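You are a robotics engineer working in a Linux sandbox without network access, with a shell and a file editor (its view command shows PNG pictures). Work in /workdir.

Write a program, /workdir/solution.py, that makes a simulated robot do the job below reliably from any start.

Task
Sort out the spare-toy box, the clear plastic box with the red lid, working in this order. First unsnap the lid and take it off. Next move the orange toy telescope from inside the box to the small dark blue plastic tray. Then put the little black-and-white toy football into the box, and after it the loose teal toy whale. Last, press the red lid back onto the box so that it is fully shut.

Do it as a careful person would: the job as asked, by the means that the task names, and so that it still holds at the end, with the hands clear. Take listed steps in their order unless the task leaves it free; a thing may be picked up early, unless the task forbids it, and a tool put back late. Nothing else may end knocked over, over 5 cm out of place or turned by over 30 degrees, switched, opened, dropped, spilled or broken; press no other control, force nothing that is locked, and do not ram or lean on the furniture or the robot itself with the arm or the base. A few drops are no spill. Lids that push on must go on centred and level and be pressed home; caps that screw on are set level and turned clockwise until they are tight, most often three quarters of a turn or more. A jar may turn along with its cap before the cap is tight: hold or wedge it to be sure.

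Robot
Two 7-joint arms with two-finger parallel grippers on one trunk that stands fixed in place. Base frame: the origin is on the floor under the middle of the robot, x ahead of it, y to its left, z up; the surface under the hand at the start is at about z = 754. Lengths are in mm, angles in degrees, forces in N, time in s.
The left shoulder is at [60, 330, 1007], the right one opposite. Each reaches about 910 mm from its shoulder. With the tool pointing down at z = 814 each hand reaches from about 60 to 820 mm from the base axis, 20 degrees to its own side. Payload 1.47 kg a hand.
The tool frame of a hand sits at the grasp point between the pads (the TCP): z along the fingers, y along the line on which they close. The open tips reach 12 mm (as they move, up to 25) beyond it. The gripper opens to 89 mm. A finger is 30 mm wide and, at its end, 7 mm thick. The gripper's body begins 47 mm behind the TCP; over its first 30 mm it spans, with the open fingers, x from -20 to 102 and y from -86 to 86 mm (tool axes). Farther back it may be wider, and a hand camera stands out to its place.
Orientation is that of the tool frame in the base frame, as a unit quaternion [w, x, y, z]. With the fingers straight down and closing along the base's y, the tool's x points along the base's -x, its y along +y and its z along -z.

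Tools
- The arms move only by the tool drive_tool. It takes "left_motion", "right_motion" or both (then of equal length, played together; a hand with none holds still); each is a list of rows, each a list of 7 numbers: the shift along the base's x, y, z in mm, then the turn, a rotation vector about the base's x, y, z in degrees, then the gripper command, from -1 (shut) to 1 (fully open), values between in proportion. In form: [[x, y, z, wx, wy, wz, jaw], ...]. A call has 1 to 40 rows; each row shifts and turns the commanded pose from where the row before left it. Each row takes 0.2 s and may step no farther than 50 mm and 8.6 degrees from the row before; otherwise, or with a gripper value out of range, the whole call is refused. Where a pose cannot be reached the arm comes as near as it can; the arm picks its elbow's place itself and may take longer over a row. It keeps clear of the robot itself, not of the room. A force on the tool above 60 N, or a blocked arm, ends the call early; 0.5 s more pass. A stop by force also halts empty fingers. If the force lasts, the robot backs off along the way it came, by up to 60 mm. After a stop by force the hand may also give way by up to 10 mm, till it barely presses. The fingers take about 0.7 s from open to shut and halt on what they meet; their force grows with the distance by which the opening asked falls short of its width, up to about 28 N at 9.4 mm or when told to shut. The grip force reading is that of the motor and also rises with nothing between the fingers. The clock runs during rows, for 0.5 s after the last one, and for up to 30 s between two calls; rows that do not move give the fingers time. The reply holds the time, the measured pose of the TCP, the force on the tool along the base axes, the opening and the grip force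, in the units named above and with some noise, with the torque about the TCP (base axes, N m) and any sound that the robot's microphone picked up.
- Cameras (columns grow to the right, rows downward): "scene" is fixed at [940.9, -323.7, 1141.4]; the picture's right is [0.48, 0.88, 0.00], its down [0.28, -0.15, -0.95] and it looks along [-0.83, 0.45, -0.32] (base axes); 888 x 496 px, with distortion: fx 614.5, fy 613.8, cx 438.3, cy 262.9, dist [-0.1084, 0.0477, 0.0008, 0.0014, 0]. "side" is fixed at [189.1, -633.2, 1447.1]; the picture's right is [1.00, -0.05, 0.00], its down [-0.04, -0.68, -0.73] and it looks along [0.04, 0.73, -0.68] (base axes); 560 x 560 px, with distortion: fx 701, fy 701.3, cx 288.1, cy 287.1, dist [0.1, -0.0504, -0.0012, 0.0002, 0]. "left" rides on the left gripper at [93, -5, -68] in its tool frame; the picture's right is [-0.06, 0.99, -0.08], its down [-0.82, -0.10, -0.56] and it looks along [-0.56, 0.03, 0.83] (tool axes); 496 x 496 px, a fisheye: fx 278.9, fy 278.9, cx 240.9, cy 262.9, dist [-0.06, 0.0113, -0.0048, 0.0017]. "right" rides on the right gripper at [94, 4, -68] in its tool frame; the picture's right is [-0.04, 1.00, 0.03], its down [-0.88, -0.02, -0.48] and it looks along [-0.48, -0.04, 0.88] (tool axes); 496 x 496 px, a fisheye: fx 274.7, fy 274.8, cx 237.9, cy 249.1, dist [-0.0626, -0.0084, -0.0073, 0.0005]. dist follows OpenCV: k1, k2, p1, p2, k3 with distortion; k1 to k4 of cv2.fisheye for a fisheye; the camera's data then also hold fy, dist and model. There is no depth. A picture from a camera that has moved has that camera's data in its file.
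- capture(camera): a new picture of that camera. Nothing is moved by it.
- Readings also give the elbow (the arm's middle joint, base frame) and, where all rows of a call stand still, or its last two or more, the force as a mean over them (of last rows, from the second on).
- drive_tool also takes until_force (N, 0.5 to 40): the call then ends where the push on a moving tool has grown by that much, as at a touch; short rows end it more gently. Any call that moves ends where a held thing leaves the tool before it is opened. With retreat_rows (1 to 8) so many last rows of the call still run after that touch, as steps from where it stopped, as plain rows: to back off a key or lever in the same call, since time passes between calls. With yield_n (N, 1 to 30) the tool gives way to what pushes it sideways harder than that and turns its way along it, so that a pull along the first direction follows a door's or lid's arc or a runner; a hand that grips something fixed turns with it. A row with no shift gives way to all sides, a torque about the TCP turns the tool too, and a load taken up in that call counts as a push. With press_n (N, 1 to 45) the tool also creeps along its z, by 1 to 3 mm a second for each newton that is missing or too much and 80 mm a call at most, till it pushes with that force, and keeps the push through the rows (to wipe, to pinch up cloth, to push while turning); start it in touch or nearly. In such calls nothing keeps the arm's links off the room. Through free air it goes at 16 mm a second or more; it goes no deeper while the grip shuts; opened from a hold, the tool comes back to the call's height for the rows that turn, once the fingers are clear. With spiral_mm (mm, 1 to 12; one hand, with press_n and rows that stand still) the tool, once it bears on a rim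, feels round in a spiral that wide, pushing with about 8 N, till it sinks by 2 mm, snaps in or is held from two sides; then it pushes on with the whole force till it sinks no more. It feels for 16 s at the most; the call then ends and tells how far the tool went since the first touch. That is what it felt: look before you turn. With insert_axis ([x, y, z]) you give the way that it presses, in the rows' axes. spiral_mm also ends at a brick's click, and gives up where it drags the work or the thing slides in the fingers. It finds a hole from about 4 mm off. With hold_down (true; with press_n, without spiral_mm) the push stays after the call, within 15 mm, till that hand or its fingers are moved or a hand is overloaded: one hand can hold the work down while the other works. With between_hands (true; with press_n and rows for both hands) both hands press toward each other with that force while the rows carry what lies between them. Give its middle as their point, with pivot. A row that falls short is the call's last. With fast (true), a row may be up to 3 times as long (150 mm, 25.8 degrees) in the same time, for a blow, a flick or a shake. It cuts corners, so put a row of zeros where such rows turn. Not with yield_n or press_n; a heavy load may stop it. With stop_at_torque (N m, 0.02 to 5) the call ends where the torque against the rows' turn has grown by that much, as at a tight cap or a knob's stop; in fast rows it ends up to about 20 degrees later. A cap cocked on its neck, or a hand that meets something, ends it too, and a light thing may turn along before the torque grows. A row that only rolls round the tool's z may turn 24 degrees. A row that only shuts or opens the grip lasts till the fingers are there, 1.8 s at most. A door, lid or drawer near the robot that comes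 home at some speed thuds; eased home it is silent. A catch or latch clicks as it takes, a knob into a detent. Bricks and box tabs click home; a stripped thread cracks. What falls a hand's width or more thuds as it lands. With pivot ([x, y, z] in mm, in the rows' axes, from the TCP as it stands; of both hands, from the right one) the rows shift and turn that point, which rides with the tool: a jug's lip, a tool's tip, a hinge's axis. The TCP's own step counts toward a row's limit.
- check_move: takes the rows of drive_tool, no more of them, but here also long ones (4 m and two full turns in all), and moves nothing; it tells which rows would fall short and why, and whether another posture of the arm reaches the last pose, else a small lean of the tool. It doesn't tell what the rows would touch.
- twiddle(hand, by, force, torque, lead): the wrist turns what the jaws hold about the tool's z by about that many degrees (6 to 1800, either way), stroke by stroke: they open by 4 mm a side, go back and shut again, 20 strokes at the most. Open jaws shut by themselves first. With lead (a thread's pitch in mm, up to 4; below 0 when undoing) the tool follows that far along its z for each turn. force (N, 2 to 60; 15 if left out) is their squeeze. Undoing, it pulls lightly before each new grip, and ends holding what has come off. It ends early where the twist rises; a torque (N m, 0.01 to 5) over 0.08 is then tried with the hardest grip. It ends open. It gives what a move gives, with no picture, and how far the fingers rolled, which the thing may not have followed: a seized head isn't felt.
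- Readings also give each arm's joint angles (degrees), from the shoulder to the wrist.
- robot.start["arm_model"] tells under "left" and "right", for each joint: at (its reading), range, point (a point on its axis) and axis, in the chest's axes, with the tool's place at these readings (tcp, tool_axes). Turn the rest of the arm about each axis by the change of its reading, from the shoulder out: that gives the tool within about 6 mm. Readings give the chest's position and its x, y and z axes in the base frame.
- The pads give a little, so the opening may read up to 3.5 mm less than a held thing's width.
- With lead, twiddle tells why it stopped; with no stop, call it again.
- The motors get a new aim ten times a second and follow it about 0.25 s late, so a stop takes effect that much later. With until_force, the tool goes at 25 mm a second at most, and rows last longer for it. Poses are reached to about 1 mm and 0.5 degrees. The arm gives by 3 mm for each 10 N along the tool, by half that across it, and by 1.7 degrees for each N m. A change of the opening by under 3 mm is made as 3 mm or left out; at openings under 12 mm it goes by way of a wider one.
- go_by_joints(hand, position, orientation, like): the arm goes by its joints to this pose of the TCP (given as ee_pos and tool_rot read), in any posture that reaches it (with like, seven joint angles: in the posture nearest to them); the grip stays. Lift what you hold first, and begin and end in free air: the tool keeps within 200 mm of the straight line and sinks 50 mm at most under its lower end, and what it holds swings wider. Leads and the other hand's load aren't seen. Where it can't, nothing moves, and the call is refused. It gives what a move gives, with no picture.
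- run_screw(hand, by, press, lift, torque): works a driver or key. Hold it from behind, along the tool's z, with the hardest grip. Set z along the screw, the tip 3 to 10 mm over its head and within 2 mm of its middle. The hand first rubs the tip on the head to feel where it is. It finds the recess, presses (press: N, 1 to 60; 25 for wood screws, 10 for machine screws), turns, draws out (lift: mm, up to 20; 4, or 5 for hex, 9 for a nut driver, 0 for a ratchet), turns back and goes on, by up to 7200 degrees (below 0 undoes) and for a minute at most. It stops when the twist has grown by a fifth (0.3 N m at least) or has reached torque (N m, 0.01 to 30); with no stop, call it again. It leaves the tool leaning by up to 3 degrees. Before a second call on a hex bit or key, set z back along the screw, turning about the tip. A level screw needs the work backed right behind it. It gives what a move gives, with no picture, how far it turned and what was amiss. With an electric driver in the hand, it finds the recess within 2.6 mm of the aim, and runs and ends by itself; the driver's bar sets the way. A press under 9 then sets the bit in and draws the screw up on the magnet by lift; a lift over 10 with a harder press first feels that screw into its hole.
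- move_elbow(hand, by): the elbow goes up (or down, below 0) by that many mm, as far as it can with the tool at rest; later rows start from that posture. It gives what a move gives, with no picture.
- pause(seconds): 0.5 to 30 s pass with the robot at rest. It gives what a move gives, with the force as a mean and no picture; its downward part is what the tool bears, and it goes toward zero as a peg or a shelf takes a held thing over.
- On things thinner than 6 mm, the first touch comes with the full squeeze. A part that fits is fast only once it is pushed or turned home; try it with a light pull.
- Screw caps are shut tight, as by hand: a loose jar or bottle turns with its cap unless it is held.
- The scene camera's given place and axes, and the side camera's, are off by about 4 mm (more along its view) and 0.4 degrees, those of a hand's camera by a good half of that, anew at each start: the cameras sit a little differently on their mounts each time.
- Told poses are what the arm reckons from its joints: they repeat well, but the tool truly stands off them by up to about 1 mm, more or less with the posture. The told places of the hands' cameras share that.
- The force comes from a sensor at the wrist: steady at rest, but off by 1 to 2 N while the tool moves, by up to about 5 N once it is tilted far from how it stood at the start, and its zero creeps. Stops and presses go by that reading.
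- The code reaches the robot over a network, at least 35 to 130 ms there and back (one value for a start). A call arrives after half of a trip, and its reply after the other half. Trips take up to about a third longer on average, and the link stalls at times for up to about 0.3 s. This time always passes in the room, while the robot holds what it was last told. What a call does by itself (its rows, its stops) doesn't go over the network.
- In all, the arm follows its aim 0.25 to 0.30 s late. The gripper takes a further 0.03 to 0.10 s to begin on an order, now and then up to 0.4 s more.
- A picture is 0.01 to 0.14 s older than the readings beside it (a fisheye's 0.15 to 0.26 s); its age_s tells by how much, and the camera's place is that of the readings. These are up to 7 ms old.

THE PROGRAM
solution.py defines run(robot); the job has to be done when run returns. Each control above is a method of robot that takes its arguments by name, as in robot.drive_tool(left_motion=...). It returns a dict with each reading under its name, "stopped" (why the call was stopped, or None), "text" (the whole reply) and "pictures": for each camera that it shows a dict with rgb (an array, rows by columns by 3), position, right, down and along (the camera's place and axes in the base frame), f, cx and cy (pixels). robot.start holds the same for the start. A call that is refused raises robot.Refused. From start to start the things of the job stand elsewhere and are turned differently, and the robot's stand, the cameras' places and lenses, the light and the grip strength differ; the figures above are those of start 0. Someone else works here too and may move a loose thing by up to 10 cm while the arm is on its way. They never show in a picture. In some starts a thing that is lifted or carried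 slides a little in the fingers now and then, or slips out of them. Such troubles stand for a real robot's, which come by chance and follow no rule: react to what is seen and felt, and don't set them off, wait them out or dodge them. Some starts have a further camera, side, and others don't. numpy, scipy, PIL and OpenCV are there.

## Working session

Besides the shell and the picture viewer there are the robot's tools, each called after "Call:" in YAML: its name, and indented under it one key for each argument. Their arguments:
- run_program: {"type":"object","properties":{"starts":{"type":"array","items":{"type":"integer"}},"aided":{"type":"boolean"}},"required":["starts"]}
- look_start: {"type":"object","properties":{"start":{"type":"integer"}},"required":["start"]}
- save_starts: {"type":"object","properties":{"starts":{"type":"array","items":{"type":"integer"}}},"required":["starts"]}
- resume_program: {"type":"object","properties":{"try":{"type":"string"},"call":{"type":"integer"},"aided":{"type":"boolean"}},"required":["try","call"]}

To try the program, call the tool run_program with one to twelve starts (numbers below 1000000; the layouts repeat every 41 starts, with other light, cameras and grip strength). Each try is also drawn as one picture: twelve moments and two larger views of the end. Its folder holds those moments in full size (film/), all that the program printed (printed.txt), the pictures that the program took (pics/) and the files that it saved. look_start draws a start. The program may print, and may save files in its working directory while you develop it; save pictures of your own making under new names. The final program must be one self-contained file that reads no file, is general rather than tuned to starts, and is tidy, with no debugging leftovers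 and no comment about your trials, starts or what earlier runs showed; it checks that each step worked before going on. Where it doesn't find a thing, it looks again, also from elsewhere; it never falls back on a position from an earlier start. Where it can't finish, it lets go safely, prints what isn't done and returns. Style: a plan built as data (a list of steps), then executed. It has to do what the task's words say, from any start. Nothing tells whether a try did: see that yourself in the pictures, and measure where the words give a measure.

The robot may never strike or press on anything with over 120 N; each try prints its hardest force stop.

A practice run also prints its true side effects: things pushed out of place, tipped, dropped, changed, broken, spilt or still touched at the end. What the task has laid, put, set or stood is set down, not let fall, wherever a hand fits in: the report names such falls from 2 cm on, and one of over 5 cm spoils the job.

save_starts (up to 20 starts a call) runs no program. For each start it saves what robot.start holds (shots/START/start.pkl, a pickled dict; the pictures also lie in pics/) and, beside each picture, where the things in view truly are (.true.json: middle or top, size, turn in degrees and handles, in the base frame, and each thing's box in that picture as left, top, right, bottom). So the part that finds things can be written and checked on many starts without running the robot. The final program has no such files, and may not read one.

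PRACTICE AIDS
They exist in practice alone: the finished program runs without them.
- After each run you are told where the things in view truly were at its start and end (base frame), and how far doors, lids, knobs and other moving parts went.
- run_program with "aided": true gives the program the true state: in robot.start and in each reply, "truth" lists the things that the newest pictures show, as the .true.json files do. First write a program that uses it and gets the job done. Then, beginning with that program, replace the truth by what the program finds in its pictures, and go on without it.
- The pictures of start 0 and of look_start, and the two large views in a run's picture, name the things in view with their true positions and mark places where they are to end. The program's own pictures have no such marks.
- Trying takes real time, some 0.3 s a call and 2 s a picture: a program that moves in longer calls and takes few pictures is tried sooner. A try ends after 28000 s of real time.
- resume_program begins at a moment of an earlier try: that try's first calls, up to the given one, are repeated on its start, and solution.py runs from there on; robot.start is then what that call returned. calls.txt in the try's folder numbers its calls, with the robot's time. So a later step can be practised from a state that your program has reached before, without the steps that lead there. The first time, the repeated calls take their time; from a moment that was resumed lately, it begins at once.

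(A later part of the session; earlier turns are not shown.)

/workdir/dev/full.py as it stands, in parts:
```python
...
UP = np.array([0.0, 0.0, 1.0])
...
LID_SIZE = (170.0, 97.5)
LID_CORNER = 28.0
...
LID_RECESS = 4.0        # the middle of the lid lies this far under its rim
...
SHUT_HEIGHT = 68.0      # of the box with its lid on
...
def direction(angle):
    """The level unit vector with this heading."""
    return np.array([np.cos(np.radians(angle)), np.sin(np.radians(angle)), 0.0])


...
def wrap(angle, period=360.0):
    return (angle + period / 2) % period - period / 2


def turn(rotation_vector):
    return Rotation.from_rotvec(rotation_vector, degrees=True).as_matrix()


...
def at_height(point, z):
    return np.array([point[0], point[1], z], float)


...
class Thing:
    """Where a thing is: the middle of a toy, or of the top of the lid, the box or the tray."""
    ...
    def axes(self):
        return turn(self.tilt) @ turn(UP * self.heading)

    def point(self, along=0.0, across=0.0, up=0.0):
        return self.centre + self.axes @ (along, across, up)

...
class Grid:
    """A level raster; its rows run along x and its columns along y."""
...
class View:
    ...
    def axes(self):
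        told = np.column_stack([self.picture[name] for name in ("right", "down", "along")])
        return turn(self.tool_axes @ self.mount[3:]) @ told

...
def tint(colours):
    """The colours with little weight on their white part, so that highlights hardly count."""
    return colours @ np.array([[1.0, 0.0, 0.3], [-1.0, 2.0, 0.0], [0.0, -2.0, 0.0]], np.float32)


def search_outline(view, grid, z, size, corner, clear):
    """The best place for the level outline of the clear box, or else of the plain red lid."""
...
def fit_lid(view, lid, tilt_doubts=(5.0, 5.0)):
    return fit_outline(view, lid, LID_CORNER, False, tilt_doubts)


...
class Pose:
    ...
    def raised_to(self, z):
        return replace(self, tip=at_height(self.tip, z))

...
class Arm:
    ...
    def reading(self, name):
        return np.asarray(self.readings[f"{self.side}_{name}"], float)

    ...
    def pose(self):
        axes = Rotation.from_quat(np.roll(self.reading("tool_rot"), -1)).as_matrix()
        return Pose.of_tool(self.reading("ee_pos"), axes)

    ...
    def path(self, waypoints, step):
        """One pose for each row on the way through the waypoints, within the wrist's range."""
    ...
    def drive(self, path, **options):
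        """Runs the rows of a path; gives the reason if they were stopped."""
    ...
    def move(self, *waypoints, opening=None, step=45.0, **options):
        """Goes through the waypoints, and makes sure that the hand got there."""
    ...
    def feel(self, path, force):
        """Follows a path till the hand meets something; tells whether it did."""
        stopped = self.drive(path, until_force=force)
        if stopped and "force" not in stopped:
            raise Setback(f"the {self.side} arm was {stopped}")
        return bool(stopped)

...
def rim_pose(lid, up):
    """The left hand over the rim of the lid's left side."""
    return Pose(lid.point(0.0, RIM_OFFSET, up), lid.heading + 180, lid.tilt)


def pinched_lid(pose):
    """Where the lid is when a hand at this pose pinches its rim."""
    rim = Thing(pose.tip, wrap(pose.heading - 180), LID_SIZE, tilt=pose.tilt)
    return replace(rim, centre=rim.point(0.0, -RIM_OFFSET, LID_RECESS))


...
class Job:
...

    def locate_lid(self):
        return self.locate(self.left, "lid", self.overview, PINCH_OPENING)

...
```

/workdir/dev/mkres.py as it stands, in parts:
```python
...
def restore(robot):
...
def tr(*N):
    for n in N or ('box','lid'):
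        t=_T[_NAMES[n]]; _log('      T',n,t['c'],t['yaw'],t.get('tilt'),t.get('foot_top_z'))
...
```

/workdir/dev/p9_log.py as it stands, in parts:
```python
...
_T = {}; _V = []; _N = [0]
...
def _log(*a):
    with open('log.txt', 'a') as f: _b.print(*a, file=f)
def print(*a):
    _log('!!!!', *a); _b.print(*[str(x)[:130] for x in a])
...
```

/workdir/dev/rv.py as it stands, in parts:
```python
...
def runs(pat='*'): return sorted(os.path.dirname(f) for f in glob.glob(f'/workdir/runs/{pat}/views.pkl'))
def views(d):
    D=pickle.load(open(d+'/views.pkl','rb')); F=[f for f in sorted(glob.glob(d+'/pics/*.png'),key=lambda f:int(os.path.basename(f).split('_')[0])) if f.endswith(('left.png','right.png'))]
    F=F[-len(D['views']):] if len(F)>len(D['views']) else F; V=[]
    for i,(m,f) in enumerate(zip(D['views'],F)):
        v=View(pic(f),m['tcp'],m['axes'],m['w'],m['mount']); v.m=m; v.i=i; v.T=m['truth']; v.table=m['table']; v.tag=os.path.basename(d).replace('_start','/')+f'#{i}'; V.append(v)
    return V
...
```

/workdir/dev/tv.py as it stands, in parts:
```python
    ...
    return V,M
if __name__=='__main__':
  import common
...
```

```bash
cd /workdir/dev; ./lg 016 12 | grep -v TRUTH | cut -c1-150
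```

```text
CASE 0 0 0
1 246.8 L [404.2 203.3 850] h178 F [0.2 -0.1 0.3] w12 
2 249 L [404.7 203.2 831.4] h178 F [0.3 -0.1 0] w12 
 T [1 7 3]
 T box [411 160 780] 178 0 [750, 811]
 T lid [403 160 827] 178 8 [806, 848]
3 250.8 L [414 202.2 831.5] h178 F [0.2 -0.9 0.1] w12 
 T box [414 159 780] 178 0 [750, 811]
 T lid [413 159 827] 178 8 [807, 848]
4 252.9 L [414.2 202.6 822.6] h178 F [-0.3 0.1 2.4] w12 TOUCH
 T [6 -2 3] proud 8.132311975928133
 T box [414 159 780] 178 0 [750, 811]
 T lid [412 159 818] 178 2 [807, 829]
5 254.1 L [413.3 203 841.9] h178 F [0.1 -0.2 -0.1] w12 
CASE 1.5 1.5 0
6 255.1 L [407.3 203.4 850] h178 F [-0.2 0 0] w12 
7 257.2 L [408.6 203.2 830.2] h178 F [0.3 -0.1 0.5] w12 
 T [2 8 2]
 T box [414 159 780] 178 0 [750, 811]
 T lid [407 160 826] 178 7 [807, 846]
8 259 L [417.7 204 830.7] h178 F [-0.3 -0.3 0.1] w12 
 T box [417 160 780] 178 0 [750, 811]
 T lid [416 161 827] 178 8 [806, 847]
9 261.3 L [418.4 203.6 821.3] h178 F [0.5 -0.1 0.1] w12 TOUCH
 T [3 10 1] proud 6.826915623966897
 T box [417 159 780] 178 0 [750, 811]
 T lid [417 160 818] 178 3 [806, 831]
10 262.4 L [417.8 203.3 841.9] h178 F [0.2 -0.2 0] w12 
CASE -1.5 -1.5 0
11 263.4 L [407.3 200.6 849.7] h178 F [0.1 -0.2 -0.1] w12 
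12 265.6 L [408.4 200.6 830.9] h178 F [0.2 -0.1 -0.2] w12 
 T [2 6 0]
 T box [417 159 780] 178 0 [750, 811]
 T lid [407 157 828] 178 8 [806, 850]
13 267.4 L [417.4 200.4 831.4] h178 F [0 0.2 0.6] w12 
 T box [419 158 780] 178 0 [750, 811]
 T lid [415 157 828] 178 8 [806, 850]
14 268.5 L [417 200.3 831] h178 F [0.5 -0.3 0.4] w12 TOUCH
 T [4 13 2] proud 16.483442200410877
 T box [419 158 780] 178 0 [750, 811]
 T lid [415 157 827] 178 7 [808, 847]
15 269.5 L [416.5 200.2 842.9] h178 F [0.3 -0.2 0] w12 
CASE 0 0 1.5
16 270.5 L [410.4 201.1 850.1] h179 F [0.5 0 -0.2] w12 
17 272.7 L [410.7 200.7 830.6] h179 F [0.3 0 0.2] w12 
 T [0 8 2]
 T box [419 158 780] 178 0 [750, 811]
 T lid [410 157 827] 179 8 [806, 848]
18 274.5 L [419.5 200.5 830.9] h179 F [0 0.3 0.1] w12 
 T box [421 157 780] 179 0 [750, 811]
 T lid [419 157 827] 179 8 [807, 848]
19 275.6 L [419.3 199.7 830.9] h180 F [0.2 -0.3 0.1] w12 TOUCH
 T [5 6 1] proud 16.37231344312056
 T box [421 157 780] 179 0 [750, 811]
 T lid [419 157 827] 180 6 [808, 846]
20 276.6 L [419.3 199.9 841.8] h180 F [0 0 0] w12 
CASE 0 2.5 0
21 277.6 L [413 203.1 849.9] h179 F [0.1 -0.2 0.3] w12 
22 279.8 L [413.3 203 831.3] h179 F [0.2 -0.1 0.2] w12 
 T [2 7 2]
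 T box [421 157 780] 179 0 [750, 811]
 T lid [412 160 828] 179 8 [806, 849]
23 281.8 L [422.2 202.7 831.2] h179 F [0 0 0.1] w12 
 T box [423 158 780] 178 0 [750, 811]
 T lid [421 159 827] 179 8 [806, 849]
24 284.1 L [423.6 202.9 820.6] h179 F [0.7 0.3 0.3] w12 TOUCH
 T [-2 9 2] proud 6.121117890458208
 T box [423 158 780] 179 0 [750, 811]
 T lid [423 159 818] 179 3 [806, 829]
25 285.2 L [423.1 203.2 843.4] h179 F [0.5 -0.3 -0.1] w12 
CASE 0 -2.5 0
26 286.2 L [414.6 198 850.7] h179 F [0.1 -0.1 -0.2] w12 
27 288.6 L [414.8 198.5 831.5] h179 F [0 0 0.2] w12 
 T [0 4 2]
 T box [422 158 780] 179 0 [750, 811]
 T lid [414 155 828] 179 8 [806, 850]
28 290.6 L [424.8 198.2 831.9] h179 F [-0.2 0.9 1.4] w12 
 T box [427 156 780] 179 0 [750, 811]
 T lid [424 155 829] 179 8 [806, 851]
29 291.8 L [424.6 198.1 829.8] h179 F [0.6 -0.2 0.4] w12 TOUCH
 T [4 11 2] proud 15.350876507908879
 T box [427 156 780] 179 0 [750, 811]
 T lid [424 155 826] 179 6 [807, 846]
30 292.8 L [423.3 198.1 842.8] h179 F [0.2 0.4 -0.2] w12 
CASE 0 -1 -1.5
31 293.6 L [419 198.8 849.9] h178 F [0.3 -0.3 -0.1] w12 
32 295.8 L [420.1 198.4 831.7] h178 F [0.4 0.1 0.3] w12 
 T [-2 9 1]
 T box [427 156 780] 179 0 [750, 811]
 T lid [418 155 828] 178 8 [806, 850]
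33 297.8 L [429.2 197.1 831.2] h178 F [0.1 -0.5 0.2] w12 
 T box [429 154 780] 179 0 [750, 811]
 T lid [427 154 828] 178 8 [806, 849]
34 299.9 L [429.1 197.3 822.3] h177 F [-0.4 0 1.4] w12 TOUCH
 T [6 -1 2] proud 7.830859660758051
 T box [430 153 780] 178 0 [750, 811]
 T lid [426 154 819] 177 3 [806, 832]
35 301.1 L [429.6 197.9 842.4] h177 F [0.3 0 -0.1] w12 
VCASE 0 0 0
36 301.9 L [431.6 195.3 841.8] h178 F [0.5 -0.2 0.2] w12 
37 305.3 L [431.9 195.8 824.3] h178 F [0.1 -0.2 1.1] w12 TOUCH
 T [3 4 0] proud 9.821667686416504
 T box [430 153 780] 178 0 [750, 811]
 T lid [430 153 821] 178 2 [810, 831]
38 306.4 L [432.2 195.7 824] h178 F [0.6 -0.3 0.3] w12 TOUCH
 T [4 9 1] proud 9.520917892660009
 T box [430 153 780] 178 0 [750, 811]
 T lid [430 152 820] 178 2 [811, 830]
39 307.6 L [431.6 195.7 842.7] h178 F [0.6 -0.1 -0.1] w12 
VCASE 1.5 0 0
40 308.4 L [431.6 195.8 841.4] h178 F [0.7 -0.3 0] w12 
41 311.6 L [432.3 196.2 824.2] h178 F [0.7 -0.3 0.6] w12 TOUCH
 T [5 13 1] proud 9.720967867670652
 T box [430 153 780] 178 0 [750, 811]
 T lid [430 153 820] 178 2 [811, 830]
42 312.8 L [433 195.3 824.1] h178 F [0.2 -0.1 0.8] w12 TOUCH
 T [6 16 0] proud 9.621367718526244
 T box [430 153 780] 178 0 [750, 811]
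 T lid [431 152 820] 178 2 [810, 830]
43 314 L [433 195.4 842.3] h178 F [0.2 -0.3 0.2] w12 
VCASE -1.5 0 0
44 314.8 L [430.1 196 841] h178 F [0.5 -0.1 0.1] w12 
45 318 L [430.5 195.7 824.3] h178 F [0.6 -0.1 0.6] w12 TOUCH
 T [3 14 2] proud 9.82151774929423
 T box [430 153 780] 178 0 [750, 811]
 T lid [429 153 820] 178 1 [810, 829]
46 319.2 L [430.3 196.2 824.1] h178 F [0.7 -0.4 0.8] w12 TOUCH
 T [2 7 1] proud 9.620967867670629
 T box [430 153 780] 178 0 [750, 811]
 T lid [428 153 820] 178 1 [810, 829]
47 320.6 L [429.2 195.9 842.1] h178 F [0.6 -0.3 -0.2] w12 
VCASE 0 1.5 0
48 321.4 L [431.1 197.2 840.6] h178 F [0.6 -0.1 -0.2] w12 
49 324.9 L [431.5 197.3 821.5] h178 F [0.5 -0.4 -0.1] w12 TOUCH
 T [6 10 1] proud 7.021517660948348
 T box [430 153 780] 178 0 [750, 811]
 T lid [429 154 818] 178 2 [807, 828]
50 326.7 L [431.7 197.2 816] h178 F [0.3 -0.4 0.9] w12 TOUCH
 T [8 6 3] proud 1.5212678107791362
 T box [430 154 780] 178 0 [750, 811]
 T lid [430 154 812] 178 1 [802, 822]
51 328.1 L [431.2 197.1 842.3] h178 F [0.5 -0.2 0.2] w12 
VCASE 0 -1.5 0
52 328.9 L [431.4 194.9 840.7] h178 F [0.4 -0.2 -0.2] w12 
53 332.1 L [431.3 195.6 824.2] h178 F [0.5 0.1 0.8] w12 TOUCH
 T [2 14 0] proud 9.721067858167999
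 T box [429 154 780] 178 0 [750, 811]
 T lid [430 152 820] 178 2 [810, 830]
54 333.2 L [431.3 195.6 824.2] h178 F [0.3 -0.1 1] w12 TOUCH
 T [4 13 0] proud 9.721067858167999
 T box [430 154 780] 178 0 [750, 811]
 T lid [430 152 820] 178 2 [810, 830]
55 334.4 L [431.7 196 842.7] h178 F [0.5 0 0] w12 
```

```bash
cd /workdir/dev && cat > x2.py <<'E'
def run(robot):
    J=restore(robot); hook(J)
def hook(J):
    L=J.left; L.asked_opening=0; J.lid_shut=False; J.held[L]='lid'; box=J.things['box']
    def trueseat():
        t=_T['spare toy box']; return Thing(at_height(t['c'],J.table+SHUT_HEIGHT+1),wrap(t['yaw'],180),LID_SIZE)
    seat=Thing(at_height(box.centre,J.table+SHUT_HEIGHT+1),box.heading,LID_SIZE)
    for du,dv,da in [(0,0,0),(1.5,1.5,0),(-1.5,-1.5,0),(0,0,1.5),(2.5,0,0),(-2.5,0,0),(0,1,-1.5),(1,-1,1),(0,0,0)]:
        _log('CASE',du,dv,da)
        s=replace(seat,centre=seat.point(du,dv),heading=seat.heading+da); hinge=s.point(0,45.5,-17)
        def at(th,back,out,up):
            t=-th*direction(s.heading)
            return rim_pose(replace(s,centre=hinge+turn(t)@(s.centre-hinge)+s.axes@(-back,out,up),tilt=t),-LID_RECESS)
        L.move(at(8,3,6,24),step=10)
        L.feel(L.path([at(8,3,6,10),at(8,0,6,8.5),at(8,0,6,5)],1.6),2); tr()
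        L.drive(L.path([at(8,0,-3,5)],1.5)); tr()
        L.feel([at(th,0,-3-(8-th)/8,3+2*th/8) for th in np.arange(7,-.1,-1)]+[at(0,0,-4,z) for z in np.arange(2,-6,-1.)],3); _log('   T',L.reading('torque')*100,'proud',L.pose.tip[2]-J.table-64); tr()
        ok=L.pose.tip[2]-J.table-64<3
        if ok:
            l=pinched_lid(L.pose); seat=replace(seat,centre=at_height(l.centre,seat.centre[2]),heading=l.heading)
        else: seat=trueseat()
        L.move(L.aim.raised_to(J.table+92),step=8)
        if L.opening<5: return
E
python3 mkres.py x2.py 012_start12:27
```

```text
1280 full.py
012_start12:27 resume at call 133
```

Call:
resume_program:
  try: "012_start12"
  call: 133
  aided: true

```text
start 12: the program crashed; ended at 294 s after 22 calls; force stops 0; side effects: the hand isn't clear of spares box; picture: runs/017_start12/film.png
truly, at the start (base frame, mm): spare toy box middle [412.0, 164.0, 780.0], turned 170.0 degrees; toy telescope middle [412.0, 164.0, 764.0], turned 80.0 degrees; toy tray top [403.0, -178.0, 754.0], turned 168.0 degrees; toy football middle [363.0, 49.0, 758.0], turned -143.0 degrees; spares box top [412.0, 164.0, 754.0], turned 170.0 degrees; toy whale middle [422.0, -64.0, 758.0], turned -157.0 degrees; lid middle [412.0, 164.0, 809.0], turned 170.0 degrees; small tray middle [403.0, -178.0, 762.0], turned 168.0 degrees; ink-stained blank top lid tab middle [585.0, 434.0, 750.0], turned to 0.0 degrees (shut 0.0, open 90.0); ink-stained blank top right dust flap middle [569.0, 457.0, 752.0], turned to 0.0 degrees (shut -30.0, open 110.0); ink-stained blank top lid middle [590.0, 447.0, 750.0], turned to 90.0 degrees (shut 0.0, open 100.0); ink-stained blank top left dust flap middle [629.0, 437.0, 751.0],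 turned to -0.0 degrees (shut -30.0, open 110.0); ink-stained blank side panel middle [585.0, 505.0, 752.0], turned to 3.0 degrees (shut 3.0, open 90.0); wrapped card stack middle [717.0, 272.0, 781.0], turned 159.0 degrees; wrapped card stack middle [716.0, 271.0, 773.0], turned 160.0 degrees; ink-stained blank front panel middle [624.0, 492.0, 752.0], turned to 3.0 degrees (shut 1.0, open 179.0)
truly, at the end (base frame, mm): spare toy box middle [412.0, 143.0, 780.0], turned 180.0 degrees; toy telescope middle [411.0, -180.0, 764.0], turned -12.0 degrees; toy tray top [403.0, -178.0, 754.0], turned 168.0 degrees; toy football middle [377.0, 148.0, 762.0], turned 133.0 degrees; spares box top [412.0, 143.0, 754.0], turned 180.0 degrees; toy whale middle [442.0, 135.0, 761.0], turned -11.0 degrees; lid middle [411.0, 149.0, 816.0], turned -180.0 degrees; ink-stained blank top lid tab middle [585.0, 434.0, 750.0], turned to 0.0 degrees (shut 0.0, open 90.0); wrapped card stack middle [717.0, 193.0, 781.0], turned -112.0 degrees; wrapped card stack middle [717.0, 192.0, 773.0], turned -111.0 degrees; wrapped card stack middle [717.0, 193.0, 764.0], turned -112.0 degrees; wrapped card stack middle [717.0, 192.0, 756.0], turned -111.0 degrees; ink-stained blank top right dust flap middle [569.0, 457.0, 752.0], turned to 0.0 degrees (shut -30.0, open 110.0); wrapped card stack middle [717.0, 272.0, 781.0], turned 159.0 degrees; wrapped card stack middle [716.0, 271.0, 773.0], turned 160.0 degrees; ink-stained blank top lid middle [590.0, 447.0, 750.0], turned to 90.0 degrees (shut 0.0, open 100.0)
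truly, parts that move: ink-stained blank top lid tab turns from 0 (shut) to 90 (open) degrees: 0 at the start, 0 to 0 on the way, 0 at the end; ink-stained blank top right dust flap turns from -30 (shut) to 110 (open) degrees: 0 at the start, 0 to 0 on the way, 0 at the end; ink-stained blank top lid turns from 0 (shut) to 100 (open) degrees: 90 at the start, 90 to 90 on the way, 90 at the end; ink-stained blank top left dust flap turns from -30 (shut) to 110 (open) degrees: -0 at the start, -0 to -0 on the way, -0 at the end; ink-stained blank side panel turns from 3 (shut) to 90 (open) degrees: 3 at the start, 3 to 3 on the way, 3 at the end; ink-stained blank front panel turns from 1 (shut) to 179 (open) degrees: 3 at the start, 3 to 3 on the way, 3 at the end
Traceback (most recent call last):
  File "solution.py", line 1361, in run
    J=restore(robot); hook(J)
                      ~~~~^^^
  File "solution.py", line 1374, in hook
    L.feel(L.path([at(8,3,6,10),at(8,0,6,8.5),at(8,0,6,5)],1.6),2); tr()
    ~~~~~~^^^^^^^^^^^^^^^^^^^^^^^^^^^^^^^^^^^^^^^^^^^^^^^^^^^^^^^^
  File "solution.py", line 682, in feel
    raise Setback(f"the {self.side} arm was {stopped}")
<run_path>.Setback: the left arm was stopped in row 12 (left hand): the held thing left the tool; the commanded pose is now the measured one
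```

```bash
cd /workdir/dev; ./lg 017 12 | grep -v TRUTH | cut -c1-150
```

```text
CASE 0 0 0
1 246.8 L [410.5 211 839.7] h178 F [0.3 -0.2 0.2] w12 
2 250.4 L [413.1 211.2 820.1] h178 F [0.1 -0.3 0] w12 
 T box [411 160 780] 178 0 [750, 811]
 T lid [411 168 822] 178 9 [806, 838]
3 252.4 L [412.5 201.4 820.2] h178 F [0.3 0.6 0.4] w12 
 T box [410 157 780] 178 0 [750, 811]
 T lid [410 158 822] 178 9 [806, 838]
4 255.7 L [413.2 198.9 815.7] h178 F [0.2 -0.1 1] w12 TOUCH
 T [4 8 1] proud 1.220867903957469
 T box [411 156 781] 178 1 [750, 811]
 T lid [411 156 812] 178 1 [801, 822]
5 257.1 L [412.7 198.4 842.1] h178 F [0.2 0 0.4] w12 
CASE 1.5 1.5 0
6 258.1 L [411.6 208.7 838.9] h178 F [0.3 -0.4 -0.4] w12 
7 261.7 L [414.6 208.3 821] h178 F [0.1 -0.2 0.1] w12 
 T box [411 156 780] 178 0 [750, 811]
 T lid [412 165 823] 178 9 [806, 839]
8 263.7 L [414.7 199.8 820.5] h178 F [0.1 0 -0.1] w12 
 T box [412 155 780] 178 0 [750, 811]
 T lid [413 156 822] 178 9 [806, 839]
9 266.9 L [415.1 196 815.6] h178 F [0.1 -0.3 1.1] w12 TOUCH
 T [4 3 1] proud 1.1209178894616798
 T box [413 153 780] 178 0 [750, 811]
 T lid [413 153 812] 178 1 [802, 821]
10 268.3 L [414.8 196.4 842] h178 F [0.4 -0.1 0.2] w12 
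CASE -1.5 -1.5 0
11 269.3 L [410.4 202.5 839.7] h178 F [0.5 0 -0.2] w12 
12 272.9 L [413.9 202.9 820.1] h178 F [0.3 -0.2 0.4] w12 
 T box [413 153 780] 178 0 [750, 811]
 T lid [412 160 822] 178 9 [805, 838]
13 274.9 L [413.1 193.8 819.9] h178 F [0.4 0.1 -0.2] w12 
 T box [411 149 780] 178 0 [750, 811]
 T lid [411 150 822] 178 9 [805, 838]
14 278.2 L [414 190.9 815.6] h178 F [0.2 -0.3 1.3] w12 TOUCH
 T [8 8 2] proud 1.1209178894616798
 T box [411 148 781] 178 0 [750, 811]
 T lid [412 148 811] 178 1 [802, 821]
15 279.6 L [413.6 191.1 842.5] h178 F [0.2 0 0.4] w12 
CASE 0 0 1.5
16 280.6 L [409.9 198.6 839.7] h180 F [0.1 -0.4 0.1] w12 
17 284.2 L [412.5 199.3 820.4] h180 F [0.5 0 0.3] w12 
 T box [412 148 780] 178 0 [750, 811]
 T lid [412 156 822] 180 9 [806, 839]
18 286.2 L [413 189.5 819.8] h180 F [0.2 0 0] w12 
 T box [412 145 780] 179 0 [750, 811]
 T lid [412 146 822] 179 9 [805, 839]
19 289.4 L [412.8 186.3 815.6] h180 F [0.3 -0.2 1.1] w12 TOUCH
 T [7 9 1] proud 1.120967902857501
 T box [412 143 780] 180 0 [750, 811]
 T lid [412 143 811] 180 1 [802, 821]
20 290.8 L [412.4 186.8 841.9] h180 F [0.5 -0.1 -0.1] w12 
CASE 2.5 0 0
21 291.8 L [412.2 194.5 839.7] h180 F [0.5 -0.5 0.2] w12 
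22 294.4 L [414.1 194.5 823.8] h180 F [0.3 -0.1 0.1] w0 LOST r12
```

```bash
cd /workdir/dev && ./lg 013 20 | grep -v TRUTH | sed -n '8,70p' | cut -c1-150; for s in 6 12 20; do ./lg 012 $s | grep -B3 -A4 'unsnap<take' | cut -c1-150 | tail -9; done
```

```text
6 37.3 pinch<unsnap L [424.8 168.4 811.1] h-172 F [0.1 0.2 0.4] w22 TOUCH
7 38.1 pinch<unsnap L [424.8 168.8 811] h-172 F [0 -0.4 2.1] w22 
8 39.2 pinch<unsnap L [424.8 168.8 811] h-172 F [-0.1 -0.3 2.4] w12 
9 42.1 slide_box<unsnap L [425.2 198 811] h-172 F [0.5 -0.8 2.2] w12 
10 43.2 unsnap L [424.9 198.9 811] h-172 F [0.1 0.4 2.8] w22 
11 44 unsnap L [424.3 199.4 821.7] h-172 F [0.3 0 -0.2] w22 
12 44.9 unsnap L [385.1 192.6 822.1] h-172 F [0.4 0.2 -0.6] w22 
13 47.3 unsnap L [385.5 192.4 811.1] h-172 F [0 0.2 0.1] w22 TOUCH
14 48.2 unsnap L [385.8 192.2 811] h-172 F [0 0.2 1.9] w22 
15 49.3 unsnap L [385.8 192.4 811.2] h-171 F [0.4 -0.4 2.3] w12 
16 52.3 travel<hold_box R [365.2 -14.3 847] h-171 F [0.3 0.1 0.2] w88.8 
17 56 hold_box<unsnap R [344.1 142.9 846.8] h-172 F [-1.8 1.9 2] w88.8 
18 60 hold_box<unsnap R [344.6 143 761.6] h-172 F [-2.1 1.6 1.6] w88.8 
19 62.9 hold_box<unsnap R [397.4 150.2 761.8] h-172 F [-2.3 2 1.8] w88.8 
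20 64.5 hold_box<unsnap R [397 150.3 761.9] h-172 F [-2.1 0.8 1.7] w78 
21 LOOK #2 right
22 66.1 unsnap L [384.6 193.3 811.5] h-171 F [1.5 1 -1.1] w12 
 TL [7 1 6] FR [-3.5 0.9 2.1] [-10 9 -31] 78 25.7 25.7
 T box [432 155 779] -171 2 [747, 811]
23 67.2 unsnap L [385.8 192.9 812.4] h-171 F [1.3 2.3 -3.5] w12 
 TL [11 -5 4] FR [-3.3 -0.2 4.5] [1 10 -28] 78 25.7 26.3
 T box [433 155 780] -171 2 [748, 812]
24 68.2 unsnap L [385.4 193.4 813.5] h-171 F [1.7 1.5 -4.6] w12 
 TL [12 -6 6] FR [-3.3 0.3 5.6] [5 12 -28] 78 25.9 26.1
 T box [432 156 781] -171 2 [749, 813]
25 69.3 unsnap L [385.2 193.2 814.7] h-171 F [2.4 2.9 -6.2] w12 
 TL [13 -9 6] FR [-4.2 -1 7] [19 6 -26] 78 25.6 26.1
 T box [432 156 782] -171 2 [750, 814]
26 70.5 unsnap L [385.9 192.9 818.8] h-171 F [0.5 1.1 -0.6] w12 heard: pop
 TL [0 -1 5] FR [-2.8 1.3 1.1] [-13 12 -35] 78 25.3 26
 T box [433 155 779] -171 2 [747, 811]
27 LOOK #3 left
21 53.2 hold_box<unsnap R [407.7 122 773.8] h174 F [-2.4 -2.8 -2.2] w88.8 
22 54.8 hold_box<unsnap R [407.1 122.5 774.1] h174 F [-3.1 -1.4 -2] w78.4 
 TRUTH lid [442 119 829] 174 1 [820, 839]
23 57.5 unsnap<take_off_lid L [446.8 161.5 833.4] h173 F [-0.2 -0.2 -0.5] w12 heard: pop
 TRUTH lid [442 119 848] 173 1 [839, 858]
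24 58.7 lift_lid<set_lid_aside L [446.6 161.5 852.5] h173 F [-0.2 -0.1 -0.5] w12 
 TRUTH lid [458 253 848] 174 1 [839, 857]
25 60.6 set_lid_aside<let_go L [462.3 295.2 852.3] h173 F [-0.3 -0.2 -0.4] w12 
22 51.8 hold_box<unsnap R [377.5 164.5 766.5] h178 F [0 -0.4 0.1] w88.8 
23 53.4 hold_box<unsnap R [377.2 164.7 766.8] h178 F [0.1 -0.6 0] w78.5 
 TRUTH lid [412 163 821] 178 1 [812, 830]
24 56 unsnap<take_off_lid L [414 206.4 825.6] h178 F [0.2 0.2 -0.2] w12 heard: pop
 TRUTH lid [413 163 840] 178 1 [831, 848]
25 57.1 lift_lid<set_lid_aside L [414.9 206.6 844.1] h178 F [0.1 -0.1 -0.3] w12 
 TRUTH lid [417 298 839] 178 1 [830, 848]
26 59 set_lid_aside<let_go L [418.6 341.7 843.7] h178 F [0 0.2 -0.2] w12 
 TRUTH box [435 157 785] -171 6 [746, 824]
 TRUTH toy telescope [436 157 769] 99 6 [758, 780]
 TRUTH lid [432 156 814] -171 6 [797, 832]
24 59.7 unsnap<take_off_lid L [424.3 198.5 821.6] h-171 F [-1.7 -0.9 -3.8] w12 
 TRUTH box [438 158 798] -172 16 [746, 851]
 TRUTH toy telescope [433 157 780] 102 16 [767, 792]
 TRUTH lid [430 156 826] -172 16 [794, 859]
25 60.9 lift_lid<set_lid_aside L [421.7 198.3 836.9] h-171 F [-5.7 -3.2 -7.6] w12 
```

```bash
cd /workdir/dev && cat rv.py; ./lg 012 20 | sed -n '/^25 /,/^48 /p' | cut -c1-150
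```

```text
from common import *
import common,sys,os
exec(open('/workdir/dev/p1_head.py').read()+open('/workdir/dev/p2_find.py').read()+open('/workdir/dev/p3_arm.py').read()+open('/workdir/dev/p4_job.py').read())
np.set_printoptions(precision=1,suppress=True,linewidth=200)
NAMES = {'lid': 'lid', 'box': 'spare toy box', 'tray': 'toy tray', 'telescope': 'toy telescope', 'football': 'toy football', 'whale': 'toy whale'}
def runs(pat='*'): return sorted(os.path.dirname(f) for f in glob.glob(f'/workdir/runs/{pat}/views.pkl'))
def views(d):
    D=pickle.load(open(d+'/views.pkl','rb')); F=[f for f in sorted(glob.glob(d+'/pics/*.png'),key=lambda f:int(os.path.basename(f).split('_')[0])) if f.endswith(('left.png','right.png'))]
    F=F[-len(D['views']):] if len(F)>len(D['views']) else F; V=[]
    for i,(m,f) in enumerate(zip(D['views'],F)):
        v=View(pic(f),m['tcp'],m['axes'],m['w'],m['mount']); v.m=m; v.i=i; v.T=m['truth']; v.table=m['table']; v.tag=os.path.basename(d).replace('_start','/')+f'#{i}'; V.append(v)
    return V
def getmap(d):
    D=pickle.load(open(d+'/views.pkl','rb')); m=TableMap.__new__(TableMap); m.grid=Grid(*WORKSPACE,2.)
    for k,v in D['map'].items(): setattr(m,k,np.unpackbits(v)[:np.prod(m.grid.shape)].reshape(m.grid.shape)>0)
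    return m
def draw(v,t,corner,clear,im=None,sc=2,col=(0,255,0)):
    if im is None: im=cv2.resize(v.rgb.astype('uint8'),None,fx=sc,fy=sc,interpolation=cv2.INTER_CUBIC)
    o,n=rounded_outline(t.size,corner,4.); up,lo=(1,4) if clear else (3,17)
    f=(((v.origin-t.centre)@t.axes-o)*n).sum(1)>0
    c,r,_=v.project(t.centre+(o-np.outer(np.where(f,lo,up),UP))@t.axes.T)
    for a,b in zip(c,r): cv2.circle(im,(int(round((a+.5)*sc-.5)),int(round((b+.5)*sc-.5))),1,col,-1)
    return im
def lab(im,t):
    im=np.ascontiguousarray(im.astype('uint8')); cv2.putText(im,t,(1,12),0,.45,(0,255,0)); return im
25 60.9 lift_lid<set_lid_aside L [421.7 198.3 836.9] h-171 F [-5.7 -3.2 -7.6] w12 
 TRUTH box [437 161 790] -166 9 [746, 835]
 TRUTH toy telescope [398 150 768] 104 9 [754, 781]
 TRUTH lid [432 162 819] -166 9 [795, 843]
26 62.2 set_lid_aside<let_go L [418.2 259.8 840.7] h-172 F [0.2 -0.3 0] w0 LOST r3
!!!! unsnap the lid and take it off: the left arm was LOST r3
 TRUTH box [437 150 777] -173 0 [747, 808]
 TRUTH toy telescope [399 145 761] 100 0 [751, 771]
 TRUTH lid [437 150 807] -173 0 [798, 815]
27 63.2 release_box<let_go R [397.5 151.3 762] h-171 F [-2.1 2.1 1.2] w88.8 
28 64.7 release_box<let_go R [344.1 142.5 765.4] h-171 F [-2 1.9 1.9] w88.8 
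29 66 release_box<let_go R [343.2 142.6 847.1] h-171 F [-2.5 1.8 1.6] w88.8 
30 69.2 release_box<let_go R [367.4 -15 847.5] h-171 F [0 -0.2 0.2] w88.8 
31 72.1 travel<rest R [300 -449.7 1016.1] h154 F [0.6 0.3 0] w88.8 
32 74.3 travel<locate L [368.1 118.4 892.2] h-171 F [0.1 0.2 -0.3] w22 
33 LOOK #7 left
 spot lid [438.3 149.5 818.8] h6.8 tilt[0.7 0] s1.00 ERR [1.3 -0.5] -0.2
34 76.8 travel<locate L [373.9 141.5 893.4] h-173 F [0 0 -0.3] w22 
35 LOOK #8 left
 spot lid [421.8 148.6 777.6] h6.5 tilt[2.7 -13.1] s0.62 ERR [-15.2 -1.4] -0.5
36 78.7 travel<pinch L [411.9 189.9 831.8] h-173 F [0 0.3 -0.3] w22 
 TRUTH box [440 150 777] -173 0 [747, 808]
 TRUTH lid [440 150 806] -173 0 [798, 815]
37 80.5 travel<pinch L [416.6 186.7 809.8] h-173 F [-1 -0.5 20.9] w23.1 
!!!! unsnap the lid and take it off: the left hand fell short of its aim
 TRUTH box [437 148 777] -172 0 [747, 808]
 TRUTH toy telescope [399 142 761] 101 0 [751, 771]
 TRUTH lid [437 148 807] -172 0 [798, 815]
38 81.6 travel<locate L [411.4 189.8 820.1] h-173 F [0.1 0 -0.5] w32 LOST r2
!!!! unsnap the lid and take it off: the left arm was LOST r2
39 82.5 travel<locate L [411 190.2 832] h-173 F [0.2 -0.1 -0.6] w22 
40 83.5 travel<locate L [357.4 140.9 852.6] h-174 F [0.1 -0.3 0] w22 
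41 LOOK #9 left
 spot lid [438.3 148.3 818.7] h8.5 tilt[-0.4 -0.1] s1.00 ERR [1.3 0.3] 0.5
42 86.3 travel<pinch L [431.6 191.3 838.9] h-172 F [-0.1 0 -0.1] w22 
43 LOOK #10 left
 fit lid [437.4 148 818.5] h8.8 tilt[-0.3 -0.3] s0.99 ERR [0.4 0] 0.8 moved [-0.9 -0.3 -0.2]
44 88.6 pinch<take_off_lid L [430.9 190.4 826.2] h-171 F [0.1 0.2 0.1] w22 
45 91.4 pinch<take_off_lid L [430.6 190.4 811] h-171 F [0.2 0.2 0.1] w22 TOUCH
46 92.3 pinch<take_off_lid L [430.8 190.3 810.9] h-171 F [-0.1 0.2 2.1] w22 
47 93.3 pinch<take_off_lid L [431 190.3 811.5] h-171 F [0.2 -0.5 2.3] w12 
 TRUTH box [438 148 807] -171 0 [776, 838]
 TRUTH toy telescope [399 142 791] 102 0 [780, 801]
 TRUTH lid [438 148 836] -171 0 [827, 845]
48 94.8 lift_lid<set_lid_aside L [430.5 190.5 840.7] h-171 F [0.1 0.1 -1.4] w12 
```

```bash
cd /workdir/dev && cat > t_lid.py <<'E'
from rv import *
from multiprocessing import Pool
def job(a):
    d,i=a; v=views(d)[i]; T=v.T.get('lid')
    if T is None: return ''
    o=v.tag+' '+v.m['who'][:14]+f" z{T['c'][2]+9-v.table:.0f} t{T.get('tilt')}"
    g=Grid(T['c']+(3,-5,0),215,2.)
    for h in (SHUT_HEIGHT,22):
        r=search_outline(v,g,v.table+h-3,LID_SIZE,LID_CORNER,False); l=fit_lid(v,replace(r,centre=r.centre+3*UP))
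        o+=f" | r{r.score:.2f} e{(r.centre-T['c'])[:2]} {wrap(r.heading-T['yaw'],180):.0f} -> s{l.score:.2f} e{l.centre-T['c']-9*UP} {wrap(l.heading-T['yaw'],180):.1f} t{np.linalg.norm(l.tilt):.0f}"
    return o
if __name__=='__main__':
    A=[(d,v.i) for d in runs(sys.argv[1]) for v in views(d) if 'locate_lid' in v.m['who'] or 'survey' in v.m['who']]
    with Pool(4) as p: print('\n'.join(p.map(job,A)))
E
nproc; time python3 t_lid.py '012*'
```

```text
2
012/12#0 survey z64 t0 | r0.41 e[-2.  0.] -2 -> s0.97 e[ 1.4 -4.6 -2.1] 0.2 t4 | r0.59 e[ 10. -18.] 1 -> s0.82 e[  8.4 -13.6 -33.8] -0.9 t5
012/12#1 survey z64 t0 | r0.55 e[-4. -6.] -2 -> s1.00 e[-0.7 -2.9  2.7] 0.9 t2 | r0.54 e[ 4. 34.] -2 -> s0.90 e[  5.1  31.2 -42.8] 2.1 t6
012/12#2 survey z64 t0 | r0.39 e[4. 0.] -2 -> s1.00 e[ 1.3  0.6 -1.3] -0.3 t1 | r0.59 e[-2.  0.] 1 -> s0.76 e[  4.2  -2.6 -30.6] 0.8 t14
012/12#3 survey z64 t0 | r0.15 e[ 112. -162.] -86 -> s0.72 e[ 106.7 -155.7   43.7] 89.6 t21 | r0.17 e[ 102. -150.] -80 -> s0.58 e[ 104.  -154.2  -50.5] -80.2 t3
012/12#4 survey z64 t0 | r0.39 e[0. 2.] 1 -> s1.00 e[ 0.5  1.9 -1. ] -0.3 t0 | r0.54 e[-12.   0.] -2 -> s0.71 e[-9.6  4.1 -8.3] -0.4 t16
012/12#5 locate<locate_ z67 t0 | r0.45 e[0. 0.] 1 -> s1.00 e[-0.   0.5  1.7] -0.1 t1 | r0.48 e[2. 0.] -2 -> s0.76 e[  0.7   3.5 -34.5] -0.8 t3
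012/12#7 locate<locate_ z22 t3 | r0.19 e[  8. 114.] 89 -> s0.68 e[  9.2 117.4  47.2] 89.7 t2 | r0.47 e[-2.  0.] -1 -> s1.00 e[1.  0.1 1.2] 0.2 t3
012/12#25 locate<locate_ z22 t3 | r0.18 e[ 10. 116.] -88 -> s0.67 e[  8.2 118.7  45.8] -88.7 t2 | r0.47 e[-2.  2.] 2 -> s1.00 e[0.7 0.8 1.3] 0.7 t3
012/12#28 locate<locate_ z74 t4 | r0.50 e[2. 0.] 0 -> s1.00 e[-0.9  0.   0.2] 0.4 t5 | r0.45 e[-6. 12.] 0 -> s0.62 e[  3.5  11.4 -50.9] -0.6 t15
012/12#29 locate<locate_ z74 t4 | r0.53 e[0. 0.] 0 -> s1.00 e[-0.9  0.1 -0. ] 0.3 t5 | r0.47 e[-14.  12.] 0 -> s0.64 e[ -4.1  14.6 -49. ] 1.4 t16
012/12#30 locate<locate_ z74 t4 | r0.53 e[0. 0.] 0 -> s1.00 e[-0.8 -0.2  0.4] 0.4 t5 | r0.47 e[-12.  12.] 0 -> s0.78 e[-12.   14.2 -44. ] 2.0 t2
012/12#32 locate<locate_ z22 t3 | r0.19 e[  8. 116.] 89 -> s0.73 e[  9.7 118.3  46.1] 89.4 t4 | r0.46 e[-4.  0.] -1 -> s1.00 e[-0.1  0.6  1. ] 0.3 t3
012/12#34 locate<locate_ z22 t3 | r0.19 e[ 16. 116.] -82 -> s0.57 e[ 15.6 119.3  46.1] -82.9 t1 | r0.46 e[-4.  0.] -1 -> s1.00 e[0.3 0.5 0.6] 0.3 t3
012/12#36 locate<locate_ z22 t3 | r0.19 e[ 18. 114.] -82 -> s0.52 e[ 19.1 117.   49.2] -81.8 t7 | r0.47 e[-4.  0.] -1 -> s1.00 e[-0.4  0.1  1. ] 0.1 t3
012/12#38 locate<locate_ z22 t3 | r0.19 e[ 16. 116.] -82 -> s0.53 e[ 17.1 117.2  46.5] -82.9 t5 | r0.47 e[-2.  0.] -1 -> s1.00 e[-0.1 -0.2  1.2] 0.0 t3
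012/12#41 locate<locate_ z70 t0 | r0.47 e[-2.  0.] 2 -> s1.00 e[-1.1  0.1 -0. ] 0.4 t1 | r0.46 e[-12.  12.] -1 -> s0.71 e[-12.2  13.9 -46.9] 0.6 t7
012/12#42 locate<locate_ z68 t0 | r0.45 e[-2.  2.] 2 -> s1.00 e[-1.1  0.8  0.5] 0.2 t1 | r0.48 e[0. 8.] -4 -> s0.62 e[  0.5   7.  -33.6] -5.2 t5
012/12#43 locate<locate_ z68 t0 | r0.44 e[-2.  0.] 2 -> s1.00 e[-0.8  0.1  0.5] 0.3 t1 | r0.47 e[0. 8.] -4 -> s0.62 e[  1.8   5.6 -33.4] -5.1 t6
012/12#44 locate<locate_ z68 t0 | r0.45 e[-2.  0.] 2 -> s1.00 e[-0.9  0.4  0.5] 0.2 t1 | r0.47 e[0. 8.] -4 -> s0.59 e[  1.4   6.8 -33.7] -4.8 t2
012/20#0 survey z61 t0 | r0.41 e[-10.   2.] 1 -> s1.00 e[-1.7  0.7  1.2] 0.8 t3 | r0.63 e[ 8. -6.] 1 -> s0.72 e[ 1.   1.2 -5.3] -0.8 t10
012/20#1 survey z61 t0 | r0.44 e[ -2. -12.] 1 -> s0.97 e[ 3.5  0.3 -4.1] 1.4 t2 | r0.51 e[10. 22.] 1 -> s0.93 e[  8.4  12.4 -27.5] 0.0 t1
012/20#2 survey z61 t0 | r0.44 e[-2.  0.] 1 -> s1.00 e[-1.7 -0.1  1.8] 0.4 t2 | r0.61 e[-6. -6.] 1 -> s0.64 e[  4.7  -2.3 -15.2] -3.4 t22
012/20#3 survey z61 t0 | r0.20 e[  20. -132.] 85 -> s0.58 e[  19.2 -126.5   30.5] 78.5 t20 | r0.18 e[-4. 16.] 1 -> s0.70 e[ -4.    8.9 -28.5] 1.7 t7
012/20#4 survey z61 t0 | r0.45 e[0. 0.] 1 -> s1.00 e[-0.1 -1.7  1.1] 0.1 t1 | r0.55 e[-10.  -6.] 1 -> s0.75 e[ -8.6  -3.6 -34.3] 0.7 t5
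012/20#5 locate<locate_ z69 t0 | r0.42 e[0. 0.] 1 -> s0.98 e[0.5 0.2 0.7] 0.5 t0 | r0.42 e[-8.  8.] 1 -> s0.82 e[ -5.5  12.5 -45.7] 0.8 t3
012/20#7 locate<locate_ z69 t0 | r0.37 e[2. 0.] -1 -> s1.00 e[ 0.5 -0.2  0.1] -0.2 t1 | r0.38 e[-10.  16.] 2 -> s0.79 e[ -0.   17.7 -43.4] 1.6 t5
012/20#8 locate<locate_ z69 t0 | r0.40 e[-10.  -2.] 2 -> s0.78 e[-8.6 -1.4  0.7] -0.2 t2 | r0.43 e[ 0. -2.] -1 -> s0.77 e[ -0.5   0.  -34.1] 0.1 t2
012/20#9 locate<locate_ z69 t0 | r0.31 e[-2.  0.] 1 -> s1.00 e[0.7 0.1 0.7] 0.5 t0 | r0.39 e[-24.   2.] 1 -> s0.68 e[-20.5   6.2 -46.5] 1.6 t11
012/20#11 locate<locate_ z69 t0 | r0.26 e[2. 0.] 0 -> s0.98 e[-0.3 -1.1  0.5] -0.3 t0 | r0.35 e[-10.   2.] 0 -> s0.75 e[  1.4  13.7 -38.7] 2.6 t24
012/20#12 locate<locate_ z69 t0 | r0.35 e[-10.  -2.] 0 -> s0.84 e[-4.7  3.2  5. ] -0.3 t15 | r0.40 e[-2. 10.] 0 -> s0.70 e[ -0.5  15.  -42. ] 1.3 t13
012/20#14 locate<locate_ z69 t0 | r0.28 e[0. 0.] 0 -> s0.97 e[-0.2 -0.8  0.5] -0.0 t1 | r0.36 e[-12.   2.] 0 -> s0.79 e[ -5.8   8.9 -43.6] 1.1 t18
012/20#15 locate<locate_ z69 t0 | r0.35 e[-2.  0.] 0 -> s0.99 e[-0.5 -0.1 -0. ] 0.0 t1 | r0.42 e[-4. 10.] 0 -> s0.80 e[  0.4  16.1 -40.3] 2.0 t14
012/20#17 locate<locate_ z69 t0 | r0.25 e[2. 0.] 1 -> s0.98 e[-0.6 -0.4  0.3] 0.4 t0 | r0.36 e[-12.   4.] 1 -> s0.81 e[ -7.1   7.9 -44.7] 2.4 t12
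012/6#0 survey z73 t0 | r0.52 e[ 0. -2.] 1 -> s0.93 e[ 1.6 -1.4 -2.9] -0.0 t2 | r0.59 e[ 18. -10.] 1 -> s0.80 e[ 12.   -4.6 -32.4] 0.1 t3
012/6#1 survey z73 t0 | r0.49 e[4. 0.] 1 -> s0.97 e[ 3.   0.8 -2.4] 1.2 t2 | r0.47 e[12. 32.] 1 -> s0.87 e[ 13.4  32.  -53.7] 0.4 t6
012/6#2 survey z73 t0 | r0.47 e[ 2. -2.] 1 -> s0.98 e[ 1.  -0.5 -2.6] 0.2 t3 | r0.58 e[ 4. -4.] 1 -> s0.85 e[  1.6   1.7 -41. ] 0.2 t7
012/6#3 survey z73 t0 | r0.21 e[ -60. -118.] 76 -> s0.64 e[ -57.  -115.2  -12.2] 77.5 t14 | r0.21 e[ -62. -120.] 76 -> s0.71 e[ -62.4 -114.8  -32.3] 80.1 t19
012/6#4 survey z73 t0 | r0.42 e[0. 0.] 1 -> s0.90 e[-0.1  0.7 -4.1] 0.3 t3 | r0.49 e[-4. -6.] 1 -> s0.80 e[ -7.5   0.2 -31. ] 2.0 t10
012/6#5 locate<locate_ z70 t0 | r0.40 e[-2.  0.] 1 -> s1.00 e[-0.9  0.1 -0.5] 0.4 t1 | r0.44 e[ 0. -2.] 1 -> s0.75 e[ -0.9   0.9 -35.8] 0.9 t3
012/6#7 locate<locate_ z22 t3 | r0.15 e[  4. -48.] -87 -> s0.62 e[  0.7 -50.3  46.7] -89.0 t6 | r0.45 e[-6.  0.] 0 -> s1.00 e[ 0.  -0.4  1. ] 0.2 t3
012/6#19 locate<locate_ z22 t3 | r0.17 e[ 2. 56.] -78 -> s0.62 e[ 1.1 50.3 49. ] -79.5 t5 | r0.44 e[-4.  0.] 0 -> s1.00 e[-0.1 -0.3  0.5] 0.2 t3
012/6#22 locate<locate_ z74 t4 | r0.44 e[ 0. -2.] -1 -> s1.00 e[-1.5  0.5  0.4] 0.2 t5 | r0.42 e[-8.  2.] -1 -> s0.86 e[-16.2   3.6 -47.3] -2.4 t11
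012/6#23 locate<locate_ z68 t0 | r0.33 e[-2.  0.] -1 -> s0.95 e[ 0.1 -0.2  0.5] -0.2 t1 | r0.46 e[ 0. -4.] -1 -> s0.87 e[  2.3  -4.6 -41.4] -0.8 t4
012/6#24 locate<locate_ z68 t0 | r0.39 e[-2.  0.] -1 -> s0.99 e[-0.5 -0.1  0.9] -0.2 t0 | r0.47 e[ 2. -2.] -1 -> s0.90 e[  2.5  -1.6 -44.5] -0.5 t2
012/6#25 locate<locate_ z68 t0 | r0.39 e[-2.  0.] -1 -> s0.96 e[-1.4 -0.1  0.7] -0.2 t0 | r0.47 e[ 2. -2.] -1 -> s0.87 e[  1.4   1.3 -40.7] -0.9 t10
012/6#26 locate<locate_ z68 t0 | r0.39 e[-2.  0.] -1 -> s0.97 e[-0.9 -0.2  1.2] -0.2 t0 | r0.46 e[ 2. -2.] -1 -> s0.82 e[  3.   -1.5 -41.5] -0.9 t1
012/6#27 locate<locate_ z68 t0 | r0.36 e[-2.  0.] -1 -> s1.00 e[-1.  -0.3  0.9] -0.2 t1 | r0.47 e[ 2. -2.] -1 -> s0.84 e[  3.   -1.6 -42.4] -0.9 t1
real	0m47.153s
user	1m25.425s
sys	0m2.893s
```

```bash
cd /workdir/dev && python3 - <<'E'
from rv import *
V=views(runs('012_start20')[0])
ims=[]
for i in (8,12):
    v=V[i]; t=tint(v.rgb); ims.append(np.vstack([v.rgb[60:400],np.clip((t-np.median(t,axis=(0,1)))*2+128,0,255)[60:400]]))
cv2.imwrite('/tmp/a.png',np.hstack(ims)[...,::-1].astype('uint8'))
E
```

```text
(no output)
```

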